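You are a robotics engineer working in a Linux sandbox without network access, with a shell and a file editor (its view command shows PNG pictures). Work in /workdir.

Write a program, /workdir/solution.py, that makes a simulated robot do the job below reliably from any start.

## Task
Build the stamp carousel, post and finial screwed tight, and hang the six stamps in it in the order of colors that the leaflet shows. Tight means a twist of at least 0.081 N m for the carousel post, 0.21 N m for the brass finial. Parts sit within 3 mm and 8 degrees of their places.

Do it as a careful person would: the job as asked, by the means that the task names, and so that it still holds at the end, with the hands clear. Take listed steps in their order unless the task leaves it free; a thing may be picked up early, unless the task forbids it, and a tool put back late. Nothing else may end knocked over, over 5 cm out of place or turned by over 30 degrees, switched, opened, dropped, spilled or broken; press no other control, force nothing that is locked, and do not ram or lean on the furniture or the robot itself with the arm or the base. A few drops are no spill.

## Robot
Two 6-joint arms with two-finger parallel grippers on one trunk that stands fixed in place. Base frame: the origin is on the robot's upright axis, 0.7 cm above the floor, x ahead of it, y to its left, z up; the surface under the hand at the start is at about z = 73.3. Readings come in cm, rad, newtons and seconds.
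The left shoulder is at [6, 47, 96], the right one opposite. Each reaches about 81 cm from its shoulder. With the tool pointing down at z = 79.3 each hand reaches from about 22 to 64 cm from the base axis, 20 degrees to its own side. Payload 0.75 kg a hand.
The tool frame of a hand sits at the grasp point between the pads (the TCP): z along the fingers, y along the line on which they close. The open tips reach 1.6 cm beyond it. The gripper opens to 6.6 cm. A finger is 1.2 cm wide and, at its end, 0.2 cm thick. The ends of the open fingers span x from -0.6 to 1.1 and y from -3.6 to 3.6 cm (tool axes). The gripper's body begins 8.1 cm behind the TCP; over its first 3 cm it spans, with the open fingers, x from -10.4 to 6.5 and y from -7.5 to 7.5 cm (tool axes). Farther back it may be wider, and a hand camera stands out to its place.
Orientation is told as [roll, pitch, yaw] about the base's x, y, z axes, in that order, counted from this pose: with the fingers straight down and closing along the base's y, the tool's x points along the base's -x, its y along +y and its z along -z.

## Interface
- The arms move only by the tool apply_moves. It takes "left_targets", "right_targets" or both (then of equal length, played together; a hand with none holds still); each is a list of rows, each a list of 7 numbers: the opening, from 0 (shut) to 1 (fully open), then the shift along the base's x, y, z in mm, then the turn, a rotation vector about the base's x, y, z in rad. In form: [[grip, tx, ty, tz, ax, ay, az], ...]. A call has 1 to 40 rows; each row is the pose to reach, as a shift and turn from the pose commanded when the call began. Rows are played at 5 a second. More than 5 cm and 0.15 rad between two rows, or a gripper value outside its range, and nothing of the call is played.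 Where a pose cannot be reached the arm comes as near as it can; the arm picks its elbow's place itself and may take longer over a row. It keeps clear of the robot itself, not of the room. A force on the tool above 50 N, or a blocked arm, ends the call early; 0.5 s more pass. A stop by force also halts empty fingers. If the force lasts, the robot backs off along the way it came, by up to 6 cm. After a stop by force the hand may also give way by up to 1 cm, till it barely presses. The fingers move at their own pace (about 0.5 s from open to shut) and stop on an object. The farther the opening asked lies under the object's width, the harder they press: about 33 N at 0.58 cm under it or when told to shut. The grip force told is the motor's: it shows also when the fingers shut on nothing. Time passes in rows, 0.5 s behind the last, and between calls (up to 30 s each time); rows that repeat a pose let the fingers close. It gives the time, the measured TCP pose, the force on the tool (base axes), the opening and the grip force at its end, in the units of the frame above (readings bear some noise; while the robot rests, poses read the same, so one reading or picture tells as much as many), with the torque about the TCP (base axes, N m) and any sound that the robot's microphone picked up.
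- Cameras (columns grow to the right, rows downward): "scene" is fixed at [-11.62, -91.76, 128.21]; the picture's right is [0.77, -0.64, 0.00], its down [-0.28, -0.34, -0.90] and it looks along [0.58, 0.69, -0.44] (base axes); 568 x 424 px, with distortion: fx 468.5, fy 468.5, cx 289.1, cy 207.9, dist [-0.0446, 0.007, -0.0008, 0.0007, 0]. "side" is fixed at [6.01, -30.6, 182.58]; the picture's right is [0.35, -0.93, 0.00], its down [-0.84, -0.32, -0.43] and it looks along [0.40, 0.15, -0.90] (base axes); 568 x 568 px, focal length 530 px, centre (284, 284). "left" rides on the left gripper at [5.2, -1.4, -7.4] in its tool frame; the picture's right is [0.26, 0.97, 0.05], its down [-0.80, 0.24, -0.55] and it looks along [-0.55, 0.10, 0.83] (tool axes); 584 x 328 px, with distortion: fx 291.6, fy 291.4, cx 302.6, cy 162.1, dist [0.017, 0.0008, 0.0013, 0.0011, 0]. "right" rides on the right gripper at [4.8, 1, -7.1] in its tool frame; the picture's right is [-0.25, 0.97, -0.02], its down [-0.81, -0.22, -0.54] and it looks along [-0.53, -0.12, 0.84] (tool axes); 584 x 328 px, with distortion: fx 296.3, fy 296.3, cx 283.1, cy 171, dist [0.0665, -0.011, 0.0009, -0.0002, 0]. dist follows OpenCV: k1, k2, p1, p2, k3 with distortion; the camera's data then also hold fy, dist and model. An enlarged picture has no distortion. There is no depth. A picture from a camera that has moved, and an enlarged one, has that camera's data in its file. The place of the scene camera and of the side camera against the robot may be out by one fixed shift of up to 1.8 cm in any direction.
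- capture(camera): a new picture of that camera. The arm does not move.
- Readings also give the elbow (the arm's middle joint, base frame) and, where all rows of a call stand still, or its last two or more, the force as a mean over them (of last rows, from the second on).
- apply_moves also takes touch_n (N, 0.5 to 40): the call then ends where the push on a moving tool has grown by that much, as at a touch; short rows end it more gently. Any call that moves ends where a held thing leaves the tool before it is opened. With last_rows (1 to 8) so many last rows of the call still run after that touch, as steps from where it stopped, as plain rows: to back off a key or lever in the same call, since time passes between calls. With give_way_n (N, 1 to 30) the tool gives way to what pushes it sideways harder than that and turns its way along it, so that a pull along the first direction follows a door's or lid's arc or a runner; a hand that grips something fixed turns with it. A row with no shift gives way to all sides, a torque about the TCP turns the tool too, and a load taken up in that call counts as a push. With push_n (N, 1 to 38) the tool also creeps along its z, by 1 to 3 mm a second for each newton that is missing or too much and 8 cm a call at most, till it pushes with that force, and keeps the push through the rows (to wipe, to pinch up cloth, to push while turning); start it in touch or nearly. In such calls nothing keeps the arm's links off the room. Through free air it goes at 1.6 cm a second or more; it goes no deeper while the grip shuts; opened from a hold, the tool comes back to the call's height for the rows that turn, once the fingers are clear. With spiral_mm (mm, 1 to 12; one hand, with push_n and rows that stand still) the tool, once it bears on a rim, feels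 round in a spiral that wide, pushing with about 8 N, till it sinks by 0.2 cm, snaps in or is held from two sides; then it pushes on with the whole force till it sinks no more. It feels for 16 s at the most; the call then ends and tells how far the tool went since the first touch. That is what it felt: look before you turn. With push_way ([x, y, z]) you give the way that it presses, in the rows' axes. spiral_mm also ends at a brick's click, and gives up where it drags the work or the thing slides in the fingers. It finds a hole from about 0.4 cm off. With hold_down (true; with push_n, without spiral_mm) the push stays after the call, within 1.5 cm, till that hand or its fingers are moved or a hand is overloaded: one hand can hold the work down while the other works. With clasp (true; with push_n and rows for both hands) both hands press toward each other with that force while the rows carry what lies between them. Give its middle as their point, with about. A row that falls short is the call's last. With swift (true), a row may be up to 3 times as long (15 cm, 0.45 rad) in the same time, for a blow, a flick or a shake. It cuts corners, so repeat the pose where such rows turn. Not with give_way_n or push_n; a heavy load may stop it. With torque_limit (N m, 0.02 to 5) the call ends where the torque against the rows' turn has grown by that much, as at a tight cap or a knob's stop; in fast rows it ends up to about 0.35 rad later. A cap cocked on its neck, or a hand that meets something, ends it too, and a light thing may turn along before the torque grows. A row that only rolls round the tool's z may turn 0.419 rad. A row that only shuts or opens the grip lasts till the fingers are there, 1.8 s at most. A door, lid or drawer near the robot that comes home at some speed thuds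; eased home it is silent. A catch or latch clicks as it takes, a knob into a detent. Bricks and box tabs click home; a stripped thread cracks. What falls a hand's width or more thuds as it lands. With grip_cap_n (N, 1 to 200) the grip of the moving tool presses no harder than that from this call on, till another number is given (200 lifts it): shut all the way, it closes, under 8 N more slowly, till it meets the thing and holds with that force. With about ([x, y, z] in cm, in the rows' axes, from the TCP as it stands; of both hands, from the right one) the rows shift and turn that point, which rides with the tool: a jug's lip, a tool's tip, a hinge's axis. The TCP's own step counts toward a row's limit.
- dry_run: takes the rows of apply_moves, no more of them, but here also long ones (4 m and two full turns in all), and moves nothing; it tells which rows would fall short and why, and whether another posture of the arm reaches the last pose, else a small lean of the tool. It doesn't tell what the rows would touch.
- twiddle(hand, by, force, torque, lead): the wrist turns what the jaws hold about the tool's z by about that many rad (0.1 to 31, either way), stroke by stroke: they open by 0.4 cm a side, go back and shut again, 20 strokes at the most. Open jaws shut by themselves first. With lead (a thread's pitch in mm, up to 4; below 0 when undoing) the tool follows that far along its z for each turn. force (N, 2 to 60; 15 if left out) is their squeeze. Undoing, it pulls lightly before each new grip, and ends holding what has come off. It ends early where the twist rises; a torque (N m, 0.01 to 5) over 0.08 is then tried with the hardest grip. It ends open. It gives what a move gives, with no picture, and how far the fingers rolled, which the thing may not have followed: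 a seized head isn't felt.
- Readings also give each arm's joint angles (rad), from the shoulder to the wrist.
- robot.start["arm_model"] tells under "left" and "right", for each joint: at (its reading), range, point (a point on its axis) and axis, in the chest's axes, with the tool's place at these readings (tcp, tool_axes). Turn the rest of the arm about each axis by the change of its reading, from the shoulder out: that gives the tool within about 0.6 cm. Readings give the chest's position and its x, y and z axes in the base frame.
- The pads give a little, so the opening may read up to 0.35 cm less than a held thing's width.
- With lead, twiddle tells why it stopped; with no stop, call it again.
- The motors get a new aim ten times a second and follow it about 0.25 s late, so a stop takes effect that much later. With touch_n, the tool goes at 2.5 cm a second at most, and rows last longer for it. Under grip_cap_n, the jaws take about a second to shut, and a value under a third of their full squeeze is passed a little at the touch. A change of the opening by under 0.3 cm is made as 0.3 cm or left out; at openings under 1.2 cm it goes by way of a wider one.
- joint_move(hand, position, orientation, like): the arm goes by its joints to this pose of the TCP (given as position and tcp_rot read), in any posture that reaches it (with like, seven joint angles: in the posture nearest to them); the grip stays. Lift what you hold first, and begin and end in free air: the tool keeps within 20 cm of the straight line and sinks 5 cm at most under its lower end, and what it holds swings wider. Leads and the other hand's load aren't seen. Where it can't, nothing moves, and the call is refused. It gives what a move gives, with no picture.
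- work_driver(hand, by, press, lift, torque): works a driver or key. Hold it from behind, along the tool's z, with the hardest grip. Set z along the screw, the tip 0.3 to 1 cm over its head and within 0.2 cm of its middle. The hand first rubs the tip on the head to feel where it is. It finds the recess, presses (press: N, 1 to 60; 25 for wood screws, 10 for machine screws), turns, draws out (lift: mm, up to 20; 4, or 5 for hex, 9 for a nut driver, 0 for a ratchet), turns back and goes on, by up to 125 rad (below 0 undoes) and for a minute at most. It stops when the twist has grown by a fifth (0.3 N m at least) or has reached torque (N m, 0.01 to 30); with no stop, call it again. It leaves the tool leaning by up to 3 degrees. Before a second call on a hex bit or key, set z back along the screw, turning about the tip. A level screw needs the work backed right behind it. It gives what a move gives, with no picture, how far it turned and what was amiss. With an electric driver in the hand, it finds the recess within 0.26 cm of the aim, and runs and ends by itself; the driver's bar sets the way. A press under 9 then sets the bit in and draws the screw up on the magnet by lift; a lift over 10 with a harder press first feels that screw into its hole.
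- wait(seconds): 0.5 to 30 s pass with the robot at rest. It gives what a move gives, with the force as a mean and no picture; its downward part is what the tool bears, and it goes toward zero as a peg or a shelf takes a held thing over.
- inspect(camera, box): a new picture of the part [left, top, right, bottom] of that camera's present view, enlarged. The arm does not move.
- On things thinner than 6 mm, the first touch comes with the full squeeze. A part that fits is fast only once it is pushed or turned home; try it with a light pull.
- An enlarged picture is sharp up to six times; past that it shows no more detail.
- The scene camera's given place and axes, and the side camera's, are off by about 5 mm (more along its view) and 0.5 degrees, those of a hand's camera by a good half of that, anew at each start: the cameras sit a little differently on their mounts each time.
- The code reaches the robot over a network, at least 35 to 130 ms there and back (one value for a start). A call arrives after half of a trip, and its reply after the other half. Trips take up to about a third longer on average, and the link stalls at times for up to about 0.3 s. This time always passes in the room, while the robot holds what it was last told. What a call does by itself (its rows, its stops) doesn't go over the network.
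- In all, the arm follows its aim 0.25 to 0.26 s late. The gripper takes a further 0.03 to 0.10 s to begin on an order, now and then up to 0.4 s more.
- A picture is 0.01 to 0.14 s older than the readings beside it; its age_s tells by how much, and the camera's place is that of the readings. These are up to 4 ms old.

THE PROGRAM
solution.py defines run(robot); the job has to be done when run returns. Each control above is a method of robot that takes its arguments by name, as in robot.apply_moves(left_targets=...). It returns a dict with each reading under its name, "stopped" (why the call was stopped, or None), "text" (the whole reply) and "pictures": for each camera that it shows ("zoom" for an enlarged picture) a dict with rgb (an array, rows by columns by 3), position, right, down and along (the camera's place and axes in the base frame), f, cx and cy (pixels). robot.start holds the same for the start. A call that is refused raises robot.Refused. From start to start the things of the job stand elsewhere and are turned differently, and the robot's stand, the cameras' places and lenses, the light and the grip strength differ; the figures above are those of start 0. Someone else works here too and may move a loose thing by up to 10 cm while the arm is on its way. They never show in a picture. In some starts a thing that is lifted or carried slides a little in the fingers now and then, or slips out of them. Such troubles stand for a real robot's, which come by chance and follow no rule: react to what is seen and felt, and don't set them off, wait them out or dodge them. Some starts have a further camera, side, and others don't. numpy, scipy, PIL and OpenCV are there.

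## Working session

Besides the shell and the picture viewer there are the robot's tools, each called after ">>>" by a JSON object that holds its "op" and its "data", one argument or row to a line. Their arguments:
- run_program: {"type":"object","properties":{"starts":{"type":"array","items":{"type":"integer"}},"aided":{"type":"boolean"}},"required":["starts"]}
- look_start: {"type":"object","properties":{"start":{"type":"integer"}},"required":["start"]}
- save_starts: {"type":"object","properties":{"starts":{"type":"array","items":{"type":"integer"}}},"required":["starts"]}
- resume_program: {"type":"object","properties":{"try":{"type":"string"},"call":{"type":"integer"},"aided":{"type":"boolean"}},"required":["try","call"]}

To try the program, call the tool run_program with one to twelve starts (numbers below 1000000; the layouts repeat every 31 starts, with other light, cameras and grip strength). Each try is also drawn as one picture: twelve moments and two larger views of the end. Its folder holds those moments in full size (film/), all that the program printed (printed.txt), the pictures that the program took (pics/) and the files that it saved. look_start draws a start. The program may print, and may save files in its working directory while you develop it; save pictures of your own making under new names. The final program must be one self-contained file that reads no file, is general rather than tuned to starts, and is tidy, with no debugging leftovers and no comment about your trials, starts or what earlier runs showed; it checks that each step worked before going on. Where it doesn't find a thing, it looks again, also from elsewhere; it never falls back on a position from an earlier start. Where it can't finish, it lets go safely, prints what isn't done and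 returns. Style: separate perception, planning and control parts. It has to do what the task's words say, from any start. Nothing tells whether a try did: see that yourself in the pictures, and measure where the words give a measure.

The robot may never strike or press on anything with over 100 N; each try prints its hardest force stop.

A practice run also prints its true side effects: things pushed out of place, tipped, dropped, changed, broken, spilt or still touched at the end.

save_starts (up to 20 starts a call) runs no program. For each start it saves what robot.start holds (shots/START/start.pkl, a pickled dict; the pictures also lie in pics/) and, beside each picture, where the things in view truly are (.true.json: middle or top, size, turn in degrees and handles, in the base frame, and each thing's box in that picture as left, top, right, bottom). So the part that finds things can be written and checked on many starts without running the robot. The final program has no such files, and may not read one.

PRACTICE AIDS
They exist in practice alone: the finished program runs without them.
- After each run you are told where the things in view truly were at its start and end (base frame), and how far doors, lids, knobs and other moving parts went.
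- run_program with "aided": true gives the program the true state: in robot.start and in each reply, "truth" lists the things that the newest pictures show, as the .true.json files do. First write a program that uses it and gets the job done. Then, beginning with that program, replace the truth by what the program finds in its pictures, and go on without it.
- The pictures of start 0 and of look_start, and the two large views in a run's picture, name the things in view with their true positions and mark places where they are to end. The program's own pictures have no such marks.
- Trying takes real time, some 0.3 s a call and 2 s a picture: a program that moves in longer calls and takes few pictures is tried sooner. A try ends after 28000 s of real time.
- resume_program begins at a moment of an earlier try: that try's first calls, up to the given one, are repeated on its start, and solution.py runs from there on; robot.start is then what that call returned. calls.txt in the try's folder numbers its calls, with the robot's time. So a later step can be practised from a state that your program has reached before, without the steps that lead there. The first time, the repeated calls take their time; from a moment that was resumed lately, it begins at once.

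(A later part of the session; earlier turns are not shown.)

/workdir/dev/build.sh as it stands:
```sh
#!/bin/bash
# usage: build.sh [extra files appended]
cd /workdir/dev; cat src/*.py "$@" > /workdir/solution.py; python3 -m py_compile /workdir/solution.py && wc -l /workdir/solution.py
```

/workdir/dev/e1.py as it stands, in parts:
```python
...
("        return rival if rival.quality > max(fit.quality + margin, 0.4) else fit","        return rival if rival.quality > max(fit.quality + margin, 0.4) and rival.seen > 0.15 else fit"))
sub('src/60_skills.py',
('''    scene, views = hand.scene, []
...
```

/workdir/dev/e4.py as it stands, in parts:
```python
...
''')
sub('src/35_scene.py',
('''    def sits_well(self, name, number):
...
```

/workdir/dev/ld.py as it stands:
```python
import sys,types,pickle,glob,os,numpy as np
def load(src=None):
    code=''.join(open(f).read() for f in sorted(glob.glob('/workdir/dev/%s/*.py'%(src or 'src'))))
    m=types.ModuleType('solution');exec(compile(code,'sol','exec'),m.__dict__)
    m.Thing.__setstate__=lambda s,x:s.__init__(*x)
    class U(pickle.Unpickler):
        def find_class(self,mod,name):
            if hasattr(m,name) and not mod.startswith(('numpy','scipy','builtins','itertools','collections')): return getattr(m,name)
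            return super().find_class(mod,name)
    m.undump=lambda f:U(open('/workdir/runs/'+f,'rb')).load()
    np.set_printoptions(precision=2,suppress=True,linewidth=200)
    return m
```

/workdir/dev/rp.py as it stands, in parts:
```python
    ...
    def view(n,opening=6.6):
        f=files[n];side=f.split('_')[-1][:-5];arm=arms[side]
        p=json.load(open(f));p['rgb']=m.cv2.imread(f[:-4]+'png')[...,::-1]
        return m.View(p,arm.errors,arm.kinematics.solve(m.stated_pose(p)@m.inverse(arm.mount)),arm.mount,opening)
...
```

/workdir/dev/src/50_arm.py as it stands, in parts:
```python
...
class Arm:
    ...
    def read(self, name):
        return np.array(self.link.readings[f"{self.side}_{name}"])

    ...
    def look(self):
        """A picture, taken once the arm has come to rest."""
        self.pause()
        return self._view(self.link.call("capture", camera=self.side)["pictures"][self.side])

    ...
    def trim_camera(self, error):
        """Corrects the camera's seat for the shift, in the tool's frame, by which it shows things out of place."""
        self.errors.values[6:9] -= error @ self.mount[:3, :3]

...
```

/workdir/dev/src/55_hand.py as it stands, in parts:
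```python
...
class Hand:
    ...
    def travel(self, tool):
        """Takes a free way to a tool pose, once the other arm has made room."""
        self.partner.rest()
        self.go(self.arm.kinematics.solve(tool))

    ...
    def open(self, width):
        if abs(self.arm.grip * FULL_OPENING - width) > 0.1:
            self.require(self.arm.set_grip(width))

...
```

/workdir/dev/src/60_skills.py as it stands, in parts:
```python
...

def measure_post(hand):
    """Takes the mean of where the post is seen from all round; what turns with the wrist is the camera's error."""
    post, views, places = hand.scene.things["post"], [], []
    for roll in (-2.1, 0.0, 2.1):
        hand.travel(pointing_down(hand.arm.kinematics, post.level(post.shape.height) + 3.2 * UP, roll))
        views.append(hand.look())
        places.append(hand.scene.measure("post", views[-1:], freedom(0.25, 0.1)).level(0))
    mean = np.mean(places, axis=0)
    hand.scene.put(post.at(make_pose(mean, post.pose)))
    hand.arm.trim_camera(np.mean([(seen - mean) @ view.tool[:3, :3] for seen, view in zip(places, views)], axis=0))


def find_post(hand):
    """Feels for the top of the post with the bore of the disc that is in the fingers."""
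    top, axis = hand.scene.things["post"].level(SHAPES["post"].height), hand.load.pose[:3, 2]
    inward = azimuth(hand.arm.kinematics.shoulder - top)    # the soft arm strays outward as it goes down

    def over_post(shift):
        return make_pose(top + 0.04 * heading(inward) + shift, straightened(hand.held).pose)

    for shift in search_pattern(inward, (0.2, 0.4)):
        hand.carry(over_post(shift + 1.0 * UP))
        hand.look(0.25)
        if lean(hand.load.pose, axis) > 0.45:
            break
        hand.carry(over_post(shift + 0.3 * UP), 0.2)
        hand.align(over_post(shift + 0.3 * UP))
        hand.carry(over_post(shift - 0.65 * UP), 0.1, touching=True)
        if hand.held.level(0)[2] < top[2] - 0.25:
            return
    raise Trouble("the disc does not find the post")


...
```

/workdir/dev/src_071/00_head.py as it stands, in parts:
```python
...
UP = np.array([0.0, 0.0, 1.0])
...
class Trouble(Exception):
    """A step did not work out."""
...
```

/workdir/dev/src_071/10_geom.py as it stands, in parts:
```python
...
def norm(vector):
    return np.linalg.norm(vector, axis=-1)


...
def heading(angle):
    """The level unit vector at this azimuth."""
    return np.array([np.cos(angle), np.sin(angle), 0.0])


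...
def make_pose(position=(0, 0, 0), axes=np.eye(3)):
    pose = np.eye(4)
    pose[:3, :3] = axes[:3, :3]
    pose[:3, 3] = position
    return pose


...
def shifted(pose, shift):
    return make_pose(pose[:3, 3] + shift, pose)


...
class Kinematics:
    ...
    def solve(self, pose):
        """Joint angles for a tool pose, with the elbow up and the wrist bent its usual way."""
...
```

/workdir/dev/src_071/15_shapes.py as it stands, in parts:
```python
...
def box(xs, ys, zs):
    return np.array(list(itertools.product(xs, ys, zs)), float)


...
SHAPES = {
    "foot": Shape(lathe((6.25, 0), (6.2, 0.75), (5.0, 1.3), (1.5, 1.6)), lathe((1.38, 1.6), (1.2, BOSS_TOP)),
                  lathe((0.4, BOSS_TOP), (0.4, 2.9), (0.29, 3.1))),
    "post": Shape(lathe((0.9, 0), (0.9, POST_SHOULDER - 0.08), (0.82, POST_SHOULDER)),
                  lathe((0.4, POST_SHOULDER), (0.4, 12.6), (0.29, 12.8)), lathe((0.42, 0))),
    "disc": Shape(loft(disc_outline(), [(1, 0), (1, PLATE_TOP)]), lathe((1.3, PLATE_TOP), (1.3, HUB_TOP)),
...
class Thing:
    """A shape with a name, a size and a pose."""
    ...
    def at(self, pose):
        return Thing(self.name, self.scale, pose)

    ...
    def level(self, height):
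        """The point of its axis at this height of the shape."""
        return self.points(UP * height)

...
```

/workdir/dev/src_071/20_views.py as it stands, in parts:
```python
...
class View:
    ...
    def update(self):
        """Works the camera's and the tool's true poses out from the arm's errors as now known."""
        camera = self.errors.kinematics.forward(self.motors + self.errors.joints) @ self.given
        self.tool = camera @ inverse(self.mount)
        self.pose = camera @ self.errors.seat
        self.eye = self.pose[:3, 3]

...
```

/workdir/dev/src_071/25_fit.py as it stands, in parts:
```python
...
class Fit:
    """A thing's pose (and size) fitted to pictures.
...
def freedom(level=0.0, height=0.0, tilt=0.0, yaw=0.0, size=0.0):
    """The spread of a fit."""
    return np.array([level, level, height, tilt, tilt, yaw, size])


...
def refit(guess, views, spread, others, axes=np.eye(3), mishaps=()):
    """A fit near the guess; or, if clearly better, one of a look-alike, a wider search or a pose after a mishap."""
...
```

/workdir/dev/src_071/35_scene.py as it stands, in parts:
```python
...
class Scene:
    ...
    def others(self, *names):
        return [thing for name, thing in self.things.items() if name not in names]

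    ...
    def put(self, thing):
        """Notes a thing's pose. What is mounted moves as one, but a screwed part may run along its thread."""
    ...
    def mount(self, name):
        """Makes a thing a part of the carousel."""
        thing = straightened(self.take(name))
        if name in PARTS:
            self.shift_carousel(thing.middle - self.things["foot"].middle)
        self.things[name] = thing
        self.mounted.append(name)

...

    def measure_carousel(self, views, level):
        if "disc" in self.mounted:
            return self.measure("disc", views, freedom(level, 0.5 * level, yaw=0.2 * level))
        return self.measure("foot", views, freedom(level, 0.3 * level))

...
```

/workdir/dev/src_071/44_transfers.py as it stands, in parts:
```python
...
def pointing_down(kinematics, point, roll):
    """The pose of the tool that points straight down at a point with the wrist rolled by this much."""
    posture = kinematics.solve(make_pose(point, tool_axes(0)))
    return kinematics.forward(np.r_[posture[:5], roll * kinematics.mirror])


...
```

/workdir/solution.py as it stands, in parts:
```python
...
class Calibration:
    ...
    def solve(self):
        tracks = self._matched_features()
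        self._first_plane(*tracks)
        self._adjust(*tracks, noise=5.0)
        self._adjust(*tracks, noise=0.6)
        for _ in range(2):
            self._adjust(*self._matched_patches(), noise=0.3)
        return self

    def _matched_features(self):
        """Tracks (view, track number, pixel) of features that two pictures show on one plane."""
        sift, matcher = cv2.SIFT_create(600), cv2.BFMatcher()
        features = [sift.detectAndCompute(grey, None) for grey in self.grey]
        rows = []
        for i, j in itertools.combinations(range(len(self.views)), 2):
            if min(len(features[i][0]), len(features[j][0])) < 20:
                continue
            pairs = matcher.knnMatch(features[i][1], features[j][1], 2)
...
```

```bash
cd /workdir/runs; sed -n '236,247p;285,297p;338,349p' 075_start142/log.txt | cut -c1-170; ls 075_start142/pics | grep -v json | sort -n | awk -F_ '$1>560 && $1<800' | grep right | tr '\n' ' '; python3 - <<'E'
import glob,re,numpy as np
Q=[]
for f in sorted(glob.glob('/workdir/runs/0[3-7]*/log.txt')):
    L=open(f).read().split('\n');P={}
    for l in L:
        x=re.match(r'\[(\d+)\]\s+fit q([\d.]+) s([\d.]+) post p',l)
        if x and .75<float(x[3])<1.05 and int(x[1]) not in P: P[int(x[1])]=float(x[2])
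    if P: Q.append((min(P.values()),f.split('/')[-2]))
print(sorted(Q)[:20],len(Q))
E
```

```text
[455]    bear 0 moved [-0.2 -0.1  0.3] right p[38.5  -2.74 85.3 ] lean[0.32 0.06] F[ 2.4  3.9 -0.7] M[-0.16  0.    0.08] w1.60 g33
[456]    turn 0.17351069253405732 moved [ 1.4  4.5 -1.9] 11 8 11 14 14 21 18* 19 20* [ 1.4  1.4 -3.8] foo[39.1, -2.9, 76.2]/149/0 pos[39.1, -2.9, 83.1]/60/0
[457]    move err [ 0.1 -0.1 -0.5] right p[38.47 -2.74 88.26] lean[ 0.01 -0.16] F[ 0.5 -0.1 -8.3] M[ 0.26 -0.15 -0.01] w3.20 g0
[458]    move err [ 0.4 -0.2  0.1] right p[38.5  -2.77 91.27] lean[ 0.07 -0.31] F[ 0.5 -0.9 -8.2] M[ 0.26 -0.1  -0.04] w3.20 g0
[459] STEP put the disc on cpu 200
[460]    go right [ 0.94  0.73  0.88 -0.    1.53 -2.1 ] [-0.5  0.8  2.4]
[462]    fit q0.62 s0.9 post p[38.61 -2.96 77.71] lean[ 0. -0.] yaw-108 s0.955 d [3.7 1.2 0.6] vsT [-5 -1  7] Tyaw 60 tilt 0
[463]    go right [ 0.94  0.73  0.88 -0.    1.53 -0.  ] [-0.5 -0.7  0.6]
[465]    fit q0.23 s0.9 post p[38.62 -2.66 77.71] lean[ 0. -0.] yaw-108 s0.955 d [0.1 3.  0.1] vsT [-5  2  7] Tyaw 60 tilt 0
[465]    fit q0.21 s0.9 post p[38.75 -2.59 77.57] lean[ 0. -0.] yaw-108 s0.955 d [ 1.4  3.8 -1.3] vsT [-4  3  6] Tyaw 60 tilt 0
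[465] TROUBLE the post is not where it was seen
[468]    go right [-0.09 -0.39  2.03  0.    1.4  -0.  ] [ 1.8 -0.1  0.5]
      red p[58.12 40.86 75.58] lean[0. 0.] yaw98 s0.955 vsT [-8  1  9] Tyaw -82 tilt 0 
      white p[51.92 31.82 76.19] lean[0. 0.] yaw-4 s0.955 vsT [-9  0  9] Tyaw -4 tilt 0 
      yellow p[44.83 45.28 76.11] lean[0. 0.] yaw36 s0.955 vsT [-9  0  8] Tyaw 36 tilt 0 
      green p[32.45 44.28 76.03] lean[0. 0.] yaw92 s0.955 vsT [-8  1  7] Tyaw -87 tilt 0 
      blue p[33.58 33.2  76.13] lean[0. 0.] yaw38 s0.955 vsT [-9  1  8] Tyaw -142 tilt 0 
      finial p[ 46.93 -43.43  76.  ] lean[0. 0.] yaw0 s0.955 vsT [-8  0  8] Tyaw 142 tilt 0
[538]    go right [ 0.94  0.75  0.86 -0.    1.54 -2.1 ] [1.5 1.2 8.4]
[540]    fit q0.61 s0.9 post p[38.59 -2.96 77.64] lean[ 0. -0.] yaw-119 s0.955 d [ 2.5 -0.9  0.1] vsT [-5 -1  7] Tyaw 60 tilt 0
[541]    go right [ 0.94  0.75  0.86 -0.    1.54 -0.  ] [ 0.3 -0.6 -4.6]
[543]    fit q0.25 s0.9 post p[38.74 -2.63 77.63] lean[ 0. -0.] yaw-119 s0.955 d [ 1.5  3.3 -0. ] vsT [-4  3  6] Tyaw 60 tilt 0
[543]    fit q0.25 s0.9 post p[38.81 -2.57 77.46] lean[ 0. -0.] yaw-119 s0.955 d [ 2.1  3.9 -1.7] vsT [-3  3  5] Tyaw 60 tilt 0
[543] TROUBLE the post is not where it was seen
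[546]    go right [-0.09 -0.39  2.03  0.    1.4  -0.  ] [0.2 1.  0.6]
      blue p[33.61 33.22 76.08] lean[0. 0.] yaw37 s0.955 vsT [-9  1  8] Tyaw -142 tilt 0 
      yellow p[44.84 45.29 76.11] lean[0. 0.] yaw37 s0.955 vsT [-9  0  8] Tyaw 36 tilt 0 
      finial p[ 46.96 -43.42  76.04] lean[0. 0.] yaw0 s0.955 vsT [-7  0  8] Tyaw 142 tilt 0
[615]    go right [ 0.94  0.75  0.86 -0.    1.54 -2.1 ] [-1.3 -0.8  1.3]
[617]    fit q0.63 s0.9 post p[38.58 -2.94 77.64] lean[ 0. -0.] yaw-95 s0.955 d [ 2.2 -0.7  0.1] vsT [-5  0  6] Tyaw 60 tilt 0
[618]    go right [ 0.94  0.75  0.86 -0.    1.54  0.  ] [0.2 1.9 2.6]
[620]    fit q0.48 s0.9 post p[38.22 -3.1  77.56] lean[ 0. -0.] yaw-95 s0.955 d [-3.6 -1.5 -0.8] vsT [-9 -2  6] Tyaw 60 tilt 0
[620]    fit q0.25 s0.9 post p[39.06 -2.47 77.4 ] lean[ 0. -0.] yaw-95 s0.955 d [ 4.8  4.8 -2.4] vsT [0 4 4] Tyaw 60 tilt 0
[621]    go right [ 0.94  0.75  0.86 -0.    1.54  2.1 ] [-0.1  0.  -1.5]
[623]    fit q0.66 s0.9 post p[38.29 -2.79 77.54] lean[ 0. -0.] yaw-95 s0.955 d [ 0.8  3.1 -0.2] vsT [-8  1  6] Tyaw 60 tilt 0
[623]    TRIM right [ 2.  0. -0.]
[623] HOP disc right tilt 11 cost 0.6 [38.36 -2.94 87.61] True
561_right.png 564_right.png 567_right.png 570_right.png 573_right.png 576_right.png 579_right.png 582_right.png 587_right.png 590_right.png 631_right.png 634_right.png 638_right.png 641_right.png 644_right.png 647_right.png 650_right.png 653_right.png 656_right.png 659_right.png 662_right.png 667_right.png 670_right.png 673_right.png 677_right.png 681_right.png 687_right.png 691_right.png 710_right.png 714_right.png 719_right.png 723_right.png 726_right.png 742_right.png 755_right.png 760_right.png 774_right.png 786_right.png [(0.01, '055_start90'), (0.11, '056_start91'), (0.2, '056_start94'), (0.23, '056_start93'), (0.23, '075_start142'),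 (0.26, '075_start42'), (0.3, '045_start42'), (0.3, '048_start68'), (0.32, '055_start94'), (0.32, '075_start54'), (0.33, '047_start54'), (0.33, '048_start74'), (0.33, '075_start137'), (0.35, '075_start271'), (0.36, '047_start63'), (0.36, '075_start139'), (0.36, '075_start63'), (0.37, '038_start20'), (0.37, '052_start116'), (0.37, '054_start104')] 145
```

```bash
cd /workdir/dev; cat > tpost.py <<'E'
import pickle,sys,time
from ld import *
m=load();sys.modules['solution']=m;del m.Thing.__setstate__;globals().update(m.__dict__)
cv2.setNumThreads(1)
for f in sys.argv[1:]:
    sc,post,PV,DV=pickle.load(open(f,'rb'));out=f
    def multi(g,v): return max((Fit(g.at(shifted(g.pose,s)),[v],freedom(.2,.15)).solve() for s in box((-.35,0,.35),(-.35,0,.35),[0])),key=lambda f:f.quality)
    g=multi(post,PV[0]).thing;g=multi(g,PV[2]).thing
    dice=np.random.default_rng(1)
    for v in PV:
        ref=multi(g,v);E=[];M=[]
        for k in range(8):
            h=g.at(shifted(ref.thing.pose,heading(k*np.pi/4)*.45+dice.normal()*.15*UP))
            a=refit(h,[v],freedom(.25,.1),[]);b=multi(h,v)
            E.append(norm((a.thing.level(0)-ref.thing.level(0))[:2])*10);M.append(norm((b.thing.level(0)-ref.thing.level(0))[:2])*10)
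        out+=' | q%.2f single %.1f/%.1f multi %.1f/%.1f'%(ref.quality,np.median(E),max(E),np.median(M),max(M))
    print(out,flush=True)
E
nproc; ls disc_*.pkl | OMP_NUM_THREADS=1 OPENBLAS_NUM_THREADS=1 xargs -P 4 -n 3 python3 tpost.py
```

```text
2
disc_140.pkl | q0.64 single 0.3/0.5 multi 0.2/0.3 | q0.39 single 0.3/7.2 multi 0.1/0.3 | q0.58 single 0.1/0.4 multi 0.1/0.3
disc_134.pkl | q0.65 single 0.2/0.5 multi 0.0/0.3 | q0.42 single 0.2/3.4 multi 0.2/0.3 | q0.63 single 0.1/0.2 multi 0.0/0.1
disc_137.pkl | q0.62 single 0.1/0.8 multi 0.3/0.9 | q0.38 single 1.5/7.1 multi 0.1/0.3 | q0.52 single 0.1/0.4 multi 0.2/0.4
disc_131.pkl | q0.65 single 0.1/0.5 multi 0.0/0.5 | q0.46 single 0.2/5.1 multi 0.1/0.2 | q0.59 single 0.0/4.8 multi 0.0/0.1
disc_138.pkl | q0.70 single 0.1/0.5 multi 0.1/0.4 | q0.53 single 0.1/7.5 multi 0.0/0.1 | q0.60 single 0.1/0.2 multi 0.1/0.2
disc_141.pkl | q0.59 single 0.2/0.5 multi 0.2/0.5 | q0.37 single 3.0/7.6 multi 0.1/0.4 | q0.57 single 0.1/0.2 multi 0.1/0.1
disc_135.pkl | q0.72 single 0.2/0.7 multi 0.2/0.6 | q0.57 single 0.2/0.3 multi 0.2/0.4 | q0.69 single 0.2/0.5 multi 0.3/0.6
disc_132.pkl | q0.59 single 0.3/0.8 multi 0.1/0.6 | q0.53 single 0.1/4.5 multi 0.1/0.2 | q0.53 single 0.2/6.1 multi 0.1/0.3
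disc_142.pkl | q0.62 single 0.2/5.5 multi 0.2/0.3 | q0.41 single 0.2/7.2 multi 0.3/0.5 | q0.59 single 0.2/0.3 multi 0.1/0.2
disc_136.pkl | q0.63 single 0.3/1.0 multi 0.2/1.7 | q0.55 single 0.2/0.5 multi 0.4/0.5 | q0.53 single 0.1/0.5 multi 0.2/0.5
disc_139.pkl | q0.67 single 0.1/0.6 multi 0.1/0.6 | q0.43 single 0.2/3.2 multi 0.1/0.2 | q0.66 single 0.1/3.0 multi 0.0/0.2
disc_133.pkl | q0.65 single 0.2/0.5 multi 0.1/0.3 | q0.47 single 0.2/0.3 multi 0.2/0.3 | q0.63 single 0.1/0.3 multi 0.0/0.1
disc_143.pkl | q0.66 single 0.3/0.6 multi 0.2/0.4 | q0.44 single 0.2/7.4 multi 0.3/0.4 | q0.67 single 0.1/0.2 multi 0.0/0.1
disc_146.pkl | q0.67 single 0.3/0.5 multi 0.2/0.5 | q0.55 single 0.2/6.5 multi 0.1/0.2 | q0.75 single 0.2/0.5 multi 0.1/0.3
disc_150.pkl | q0.66 single 0.3/0.9 multi 0.2/1.1 | q0.38 single 0.1/6.8 multi 0.0/0.1 | q0.64 single 0.1/0.3 multi 0.1/0.2
disc_154.pkl | q0.59 single 0.3/0.4 multi 0.3/0.5 | q0.39 single 0.2/6.9 multi 0.1/0.1 | q0.65 single 0.1/0.3 multi 0.1/0.2
disc_151.pkl | q0.57 single 0.2/0.4 multi 0.1/0.3 | q0.48 single 0.1/5.2 multi 0.1/0.2 | q0.54 single 0.2/6.1 multi 0.1/0.3
disc_148.pkl | q0.69 single 0.1/0.7 multi 0.1/0.6 | q0.45 single 0.2/4.5 multi 0.2/0.4 | q0.66 single 0.1/0.4 multi 0.2/0.3
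disc_144.pkl | q0.68 single 0.1/0.6 multi 0.2/0.5 | q0.37 single 0.3/6.5 multi 0.4/0.5 | q0.58 single 0.1/0.3 multi 0.1/0.2
disc_271.pkl | q0.64 single 0.2/0.5 multi 0.2/0.3 | q0.36 single 0.1/7.6 multi 0.1/0.2 | q0.66 single 0.1/0.3 multi 0.1/0.2
disc_152.pkl | q0.57 single 0.4/0.5 multi 0.3/0.4 | q0.50 single 0.1/0.3 multi 0.1/0.2 | q0.59 single 0.2/0.3 multi 0.1/0.2
disc_149.pkl | q0.73 single 0.1/0.6 multi 0.0/0.4 | q0.48 single 0.3/5.0 multi 0.3/0.4 | q0.67 single 0.1/0.2 multi 0.0/0.1
disc_145.pkl | q0.58 single 0.2/0.4 multi 0.1/0.3 | q0.50 single 0.0/0.2 multi 0.0/0.1 | q0.52 single 0.1/0.3 multi 0.1/0.3
disc_277.pkl | q0.67 single 0.2/0.5 multi 0.1/0.2 | q0.47 single 0.1/7.1 multi 0.1/0.2 | q0.62 single 0.1/0.4 multi 0.0/0.3
```

```bash
cd /workdir/dev; python3 - <<'E'
import re
def sub(f,a,b):
    s=open('src/'+f).read();assert s.count(a)==1,(f,a);open('src/'+f,'w').write(s.replace(a,b))
s=open('src/60_skills.py').read()
old=s[s.index('def measure_post'):s.index('def find_post')]
sub('60_skills.py',old,'''def measure_post(hand):
    """Looks at the post from all round, which shows its place finely, and the camera's error, too."""
    top, views = hand.scene.things["post"].level(SHAPES["post"].height), []
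    for roll in (-2.1, 0.0, 2.1):
        hand.travel(pointing_down(hand.arm.kinematics, top + 3.2 * UP, roll))
        views.append(hand.look())
    hand.arm.trim_camera(hand.scene.measure_all_round("post", views))


''')
sub('35_scene.py','''    def measure_carousel(self, views, level):
''','''    def measure_all_round(self, name, views):
        """Places a slim thing by the mean of its views. Returns the error that turns with the tool, in its frame."""
        thing, steps = self.things[name], (-0.4, 0.0, 0.4)
        guesses = [thing.at(shifted(thing.pose, shift)) for shift in box(steps, steps, [0])]
        fits = [max((Fit(guess, [view], freedom(0.2, 0.15), self.others(name)).solve() for guess in guesses),
                    key=lambda fit: fit.quality) for view in views]
        if not all(fit.convincing for fit in fits):
            raise Trouble(f"{thing} is not where it was seen")
        mean = np.mean([fit.thing.level(0) for fit in fits], axis=0)
        self.put(thing.at(make_pose(mean, thing.pose)))
        return np.mean([(fit.thing.level(0) - mean) @ view.tool[:3, :3] for fit, view in zip(fits, views)], axis=0)

    def measure_carousel(self, views, level):
''')
E
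./build.sh; cat > tpost2.py <<'E'
import pickle,sys,time
from ld import *
m=load();sys.modules['solution']=m;del m.Thing.__setstate__;globals().update(m.__dict__)
cv2.setNumThreads(1)
for f in sys.argv[1:]:
    sc,post,PV,DV=pickle.load(open(f,'rb'));sc.put(post);sc.mount('post')
    sc.measure_all_round('post',PV);t=time.process_time();b=sc.measure_all_round('post',PV);t=time.process_time()-t;ref=sc.things['post'];dice=np.random.default_rng(1);E=[]
    for k in range(6):
        sc.put(ref.at(shifted(ref.pose,heading(k*np.pi/3+.3)*.55+dice.normal()*.2*UP)))
        try: c=sc.measure_all_round('post',PV);E.append([norm((sc.things['post'].level(0)-ref.level(0))[:2]),abs(sc.things['post'].level(0)-ref.level(0))[2],norm(c-b)])
        except Trouble: E.append([9,9,9])
    print(f,'b',b*10,'worst xy z b',np.max(E,0)*10,'cpu %.1f'%t,flush=True)
E
ls disc_*.pkl | OMP_NUM_THREADS=1 OPENBLAS_NUM_THREADS=1 xargs -P 2 -n 12 python3 tpost2.py
```

```text
2713 /workdir/solution.py
disc_131.pkl b [ 0.58  0.3  -0.  ] worst xy z b [0.27 0.87 0.42] cpu 0.7
disc_143.pkl b [-0.25 -0.77 -0.  ] worst xy z b [0.26 0.99 0.49] cpu 0.7
disc_132.pkl b [-0.24  0.02  0.  ] worst xy z b [0.24 1.12 0.5 ] cpu 0.8
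disc_144.pkl b [-0.04 -0.25  0.  ] worst xy z b [0.19 1.38 0.65] cpu 0.8
disc_133.pkl b [-0.02  1.08 -0.  ] worst xy z b [0.3  1.04 0.51] cpu 0.5
disc_145.pkl b [ 0.89  0.69 -0.  ] worst xy z b [0.1  1.01 0.46] cpu 0.7
disc_134.pkl b [-0.05 -0.2  -0.  ] worst xy z b [0.22 1.23 0.65] cpu 0.7
disc_146.pkl b [-0.06 -0.65  0.  ] worst xy z b [0.14 0.66 0.34] cpu 0.7
disc_135.pkl b [-0.1  -0.49  0.  ] worst xy z b [0.13 0.96 0.42] cpu 0.4
disc_148.pkl b [0.66 0.17 0.  ] worst xy z b [0.17 1.68 0.92] cpu 0.6
disc_136.pkl b [ 0.39  0.   -0.  ] worst xy z b [0.43 1.76 0.83] cpu 0.5
disc_137.pkl b [-0.55 -0.62  0.  ] worst xy z b [90. 90. 90.] cpu 0.5
disc_149.pkl b [ 0.13  0.95 -0.  ] worst xy z b [0.15 1.09 0.45] cpu 0.8
disc_150.pkl b [ 0.53 -0.   -0.  ] worst xy z b [0.25 1.36 0.7 ] cpu 0.5
disc_138.pkl b [0.51 1.38 0.  ] worst xy z b [0.26 1.23 0.53] cpu 0.6
disc_139.pkl b [-0.01 -0.4  -0.  ] worst xy z b [0.3  1.11 0.6 ] cpu 0.6
disc_151.pkl b [ 0.15  0.39 -0.  ] worst xy z b [0.25 1.   0.56] cpu 0.7
disc_152.pkl b [ 0.34 -0.71  0.  ] worst xy z b [0.36 1.34 0.65] cpu 0.6
disc_140.pkl b [ 0.31  0.65 -0.  ] worst xy z b [0.25 1.21 0.54] cpu 0.8
disc_141.pkl b [ 1.33  0.67 -0.  ] worst xy z b [0.2  1.11 0.5 ] cpu 0.5
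disc_154.pkl b [-0.27 -0.33 -0.  ] worst xy z b [0.34 1.08 0.5 ] cpu 0.8
disc_142.pkl b [1.5  0.14 0.  ] worst xy z b [0.35 0.93 0.43] cpu 0.6
disc_271.pkl b [ 0.8  -0.67  0.01] worst xy z b [0.23 0.97 0.44] cpu 0.5
disc_277.pkl b [-0.09 -0.52 -0.  ] worst xy z b [0.26 1.57 0.76] cpu 0.8
```

```bash
cd /workdir/dev; python3 - <<'E'
def sub(f,a,b):
    s=open('src/'+f).read();assert s.count(a)==1,(f,a);open('src/'+f,'w').write(s.replace(a,b))
s=open('src/35_scene.py').read()
old=s[s.index('        guesses = [thing.at(shifted(thing.pose, shift)) for shift in box(steps'):s.index('    def measure_carousel')]
sub('35_scene.py',old,'''        for _ in range(2):
            guesses = [thing.at(shifted(thing.pose, shift)) for shift in box(steps, steps, [0])]
            fits = [max((Fit(guess, [view], freedom(0.2, 0.15), self.others(name)).solve() for guess in guesses),
                        key=lambda fit: fit.quality) for view in views]
            places = np.array([fit.thing.level(0) for fit in fits])
            thing = thing.at(make_pose(places.mean(axis=0), thing.pose))
        if not all(fit.convincing for fit in fits):
            raise Trouble(f"{thing} is not where it was seen")
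        errors = places - self.put(thing).level(0)
        return np.mean([error @ view.tool[:3, :3] for error, view in zip(errors, views)], axis=0)

''')
E
./build.sh; ls disc_*.pkl | OMP_NUM_THREADS=1 OPENBLAS_NUM_THREADS=1 xargs -P 2 -n 12 python3 tpost2.py; diff final_071.py ../solution.py; awk 'length>120' ../solution.py; python3 -m pyflakes ../solution.py 2>&1 | head
```

```text
2715 /workdir/solution.py
disc_143.pkl b [-0.32 -0.8  -0.  ] worst xy z b [0.24 1.06 0.56] cpu 1.5
disc_131.pkl b [ 0.58  0.32 -0.  ] worst xy z b [0.42 0.61 0.33] cpu 1.6
disc_144.pkl b [ 0.04 -0.23  0.  ] worst xy z b [0.14 0.82 0.4 ] cpu 1.1
disc_132.pkl b [-0.24  0.04  0.  ] worst xy z b [0.16 0.75 0.35] cpu 1.1
disc_145.pkl b [ 1.07  0.73 -0.  ] worst xy z b [0.19 0.67 0.33] cpu 1.1
disc_133.pkl b [ 0.31  1.12 -0.  ] worst xy z b [0.26 0.52 0.29] cpu 1.4
disc_146.pkl b [-0.14 -0.66  0.  ] worst xy z b [0.07 0.36 0.19] cpu 1.1
disc_134.pkl b [-0.04 -0.2  -0.  ] worst xy z b [0.27 0.66 0.35] cpu 1.5
disc_148.pkl b [0.54 0.13 0.  ] worst xy z b [0.14 1.07 0.59] cpu 1.2
disc_135.pkl b [ 0.2  -0.42  0.  ] worst xy z b [0.13 0.81 0.37] cpu 1.4
disc_149.pkl b [ 0.27  0.99 -0.01] worst xy z b [0.23 0.94 0.4 ] cpu 1.5
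disc_136.pkl b [ 0.02 -0.1  -0.  ] worst xy z b [0.22 0.82 0.42] cpu 1.1
disc_150.pkl b [ 0.23 -0.09 -0.  ] worst xy z b [0.26 0.41 0.24] cpu 1.1
disc_137.pkl b [-0.43 -0.56  0.  ] worst xy z b [0.41 2.   1.02] cpu 1.5
disc_151.pkl b [ 0.49  0.47 -0.  ] worst xy z b [0.27 0.58 0.35] cpu 1.6
disc_138.pkl b [0.55 1.38 0.  ] worst xy z b [0.14 0.48 0.2 ] cpu 1.0
disc_152.pkl b [ 0.71 -0.64  0.  ] worst xy z b [0.31 0.73 0.38] cpu 1.1
disc_139.pkl b [ 0.28 -0.33 -0.  ] worst xy z b [0.13 0.64 0.34] cpu 1.5
disc_154.pkl b [-0.3  -0.34 -0.  ] worst xy z b [0.2  0.77 0.38] cpu 1.4
disc_140.pkl b [ 0.32  0.66 -0.  ] worst xy z b [0.23 0.67 0.33] cpu 1.1
disc_271.pkl b [ 0.76 -0.66  0.01] worst xy z b [0.16 0.69 0.31] cpu 1.1
disc_277.pkl b [-0.23 -0.55 -0.  ] worst xy z b [0.28 0.67 0.33] cpu 1.2
disc_141.pkl b [ 1.45  0.68 -0.  ] worst xy z b [0.09 0.37 0.15] cpu 1.5
disc_142.pkl b [1.12 0.06 0.  ] worst xy z b [0.15 0.97 0.5 ] cpu 1.1
1060a1061,1074
>     def measure_all_round(self, name, views):
>         """Places a slim thing by the mean of its views. Returns the error that turns with the tool, in its frame."""
>         thing, steps = self.things[name], (-0.4, 0.0, 0.4)
>         for _ in range(2):
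>             guesses = [thing.at(shifted(thing.pose, shift)) for shift in box(steps, steps, [0])]
>             fits = [max((Fit(guess, [view], freedom(0.2, 0.15), self.others(name)).solve() for guess in guesses),
>                         key=lambda fit: fit.quality) for view in views]
>             places = np.array([fit.thing.level(0) for fit in fits])
>             thing = thing.at(make_pose(places.mean(axis=0), thing.pose))
>         if not all(fit.convincing for fit in fits):
>             raise Trouble(f"{thing} is not where it was seen")
>         errors = places - self.put(thing).level(0)
>         return np.mean([error @ view.tool[:3, :3] for error, view in zip(errors, views)], axis=0)
> 
1825a1840,1843
>     def trim_camera(self, error):
>         """Corrects the camera's seat for the shift, in the tool's frame, by which it shows things out of place."""
>         self.errors.values[6:9] -= error @ self.mount[:3, :3]
> 
2084,2086c2102,2104
<         correction = np.array([0, -0.7, 0]) * np.clip(self.load.level(GRIPS[self.load.kind].height), -0.2, 0.2)
<         self.arm.errors.values[6:9] += correction @ self.arm.mount[:3, :3]
<         self.load.pose = shifted(self.load.pose, correction)
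---
>         error = np.array([0, 0.7, 0]) * np.clip(self.load.level(GRIPS[self.load.kind].height), -0.2, 0.2)
>         self.arm.trim_camera(error)
>         self.load.pose = shifted(self.load.pose, -error)
2165,2167c2183,2185
< def search_pattern(*radii):
<     """No shift, then rings of level shifts."""
<     return [np.zeros(3)] + [radius * heading(angle) for ring, radius in enumerate(radii, 1)
---
> def search_pattern(first, radii):
>     """No shift, then rings of level shifts, each of which begins at the azimuth `first`."""
>     return [np.zeros(3)] + [radius * heading(first + angle) for ring, radius in enumerate(radii, 1)
2330,2331c2348,2349
<     """Takes the mean of where the post is seen from all round, which evens out the camera's errors."""
<     top, posts = hand.scene.things["post"].level(SHAPES["post"].height), []
---
>     """Looks at the post from all round, which shows its place finely, and the camera's error, too."""
>     top, views = hand.scene.things["post"].level(SHAPES["post"].height), []
2334,2335c2352,2353
<         posts.append(hand.scene.measure("post", [hand.look()], freedom(0.25, 0.1)))
<     hand.scene.put(posts[0].at(make_pose(np.mean([post.level(0) for post in posts], axis=0), posts[0].pose)))
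---
>         views.append(hand.look())
>     hand.arm.trim_camera(hand.scene.measure_all_round("post", views))
2340a2359
>     inward = azimuth(hand.arm.kinematics.shoulder - top)    # the soft arm strays outward as it goes down
2343c2362
<         return make_pose(top + shift, straightened(hand.held).pose)
---
>         return make_pose(top + 0.04 * heading(inward) + shift, straightened(hand.held).pose)
2345c2364
<     for shift in search_pattern(0.2, 0.4):
---
>     for shift in search_pattern(inward, (0.2, 0.4)):
2603,2605c2622
<         if name == "post":
<             measure_post(hand)
<         else:
---
>         if name == "finial":
2609a2627
>             measure_post(self.screwing.hand)
python3.13: No module named pyflakes
```

```bash
cd /workdir/dev; sed -i 's/Fit(guess, \[view\], freedom(0.2, 0.15), self.others(name))/Fit(guess, [view], freedom(0.2, 0.1), self.others(name))/' src/35_scene.py; ./build.sh; python3 tpost2.py disc_142.pkl disc_136.pkl disc_137.pkl; cp ../solution.py cand_076.py; tail -8 ../solution.py
```

```text
2715 /workdir/solution.py
disc_142.pkl b [1.5  0.14 0.  ] worst xy z b [0.24 0.98 0.46] cpu 1.4
disc_136.pkl b [0.42 0.   0.  ] worst xy z b [0.18 1.22 0.56] cpu 1.0
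disc_137.pkl b [-0.45 -0.59  0.  ] worst xy z b [0.39 1.89 0.95] cpu 1.1


def run(robot):
    left_over = Job(robot).run()
    if left_over:
        print(f"Not done: {'; '.join(left_over)}.")
    else:
        print("The carousel is built and the stamps hang in it.")
```

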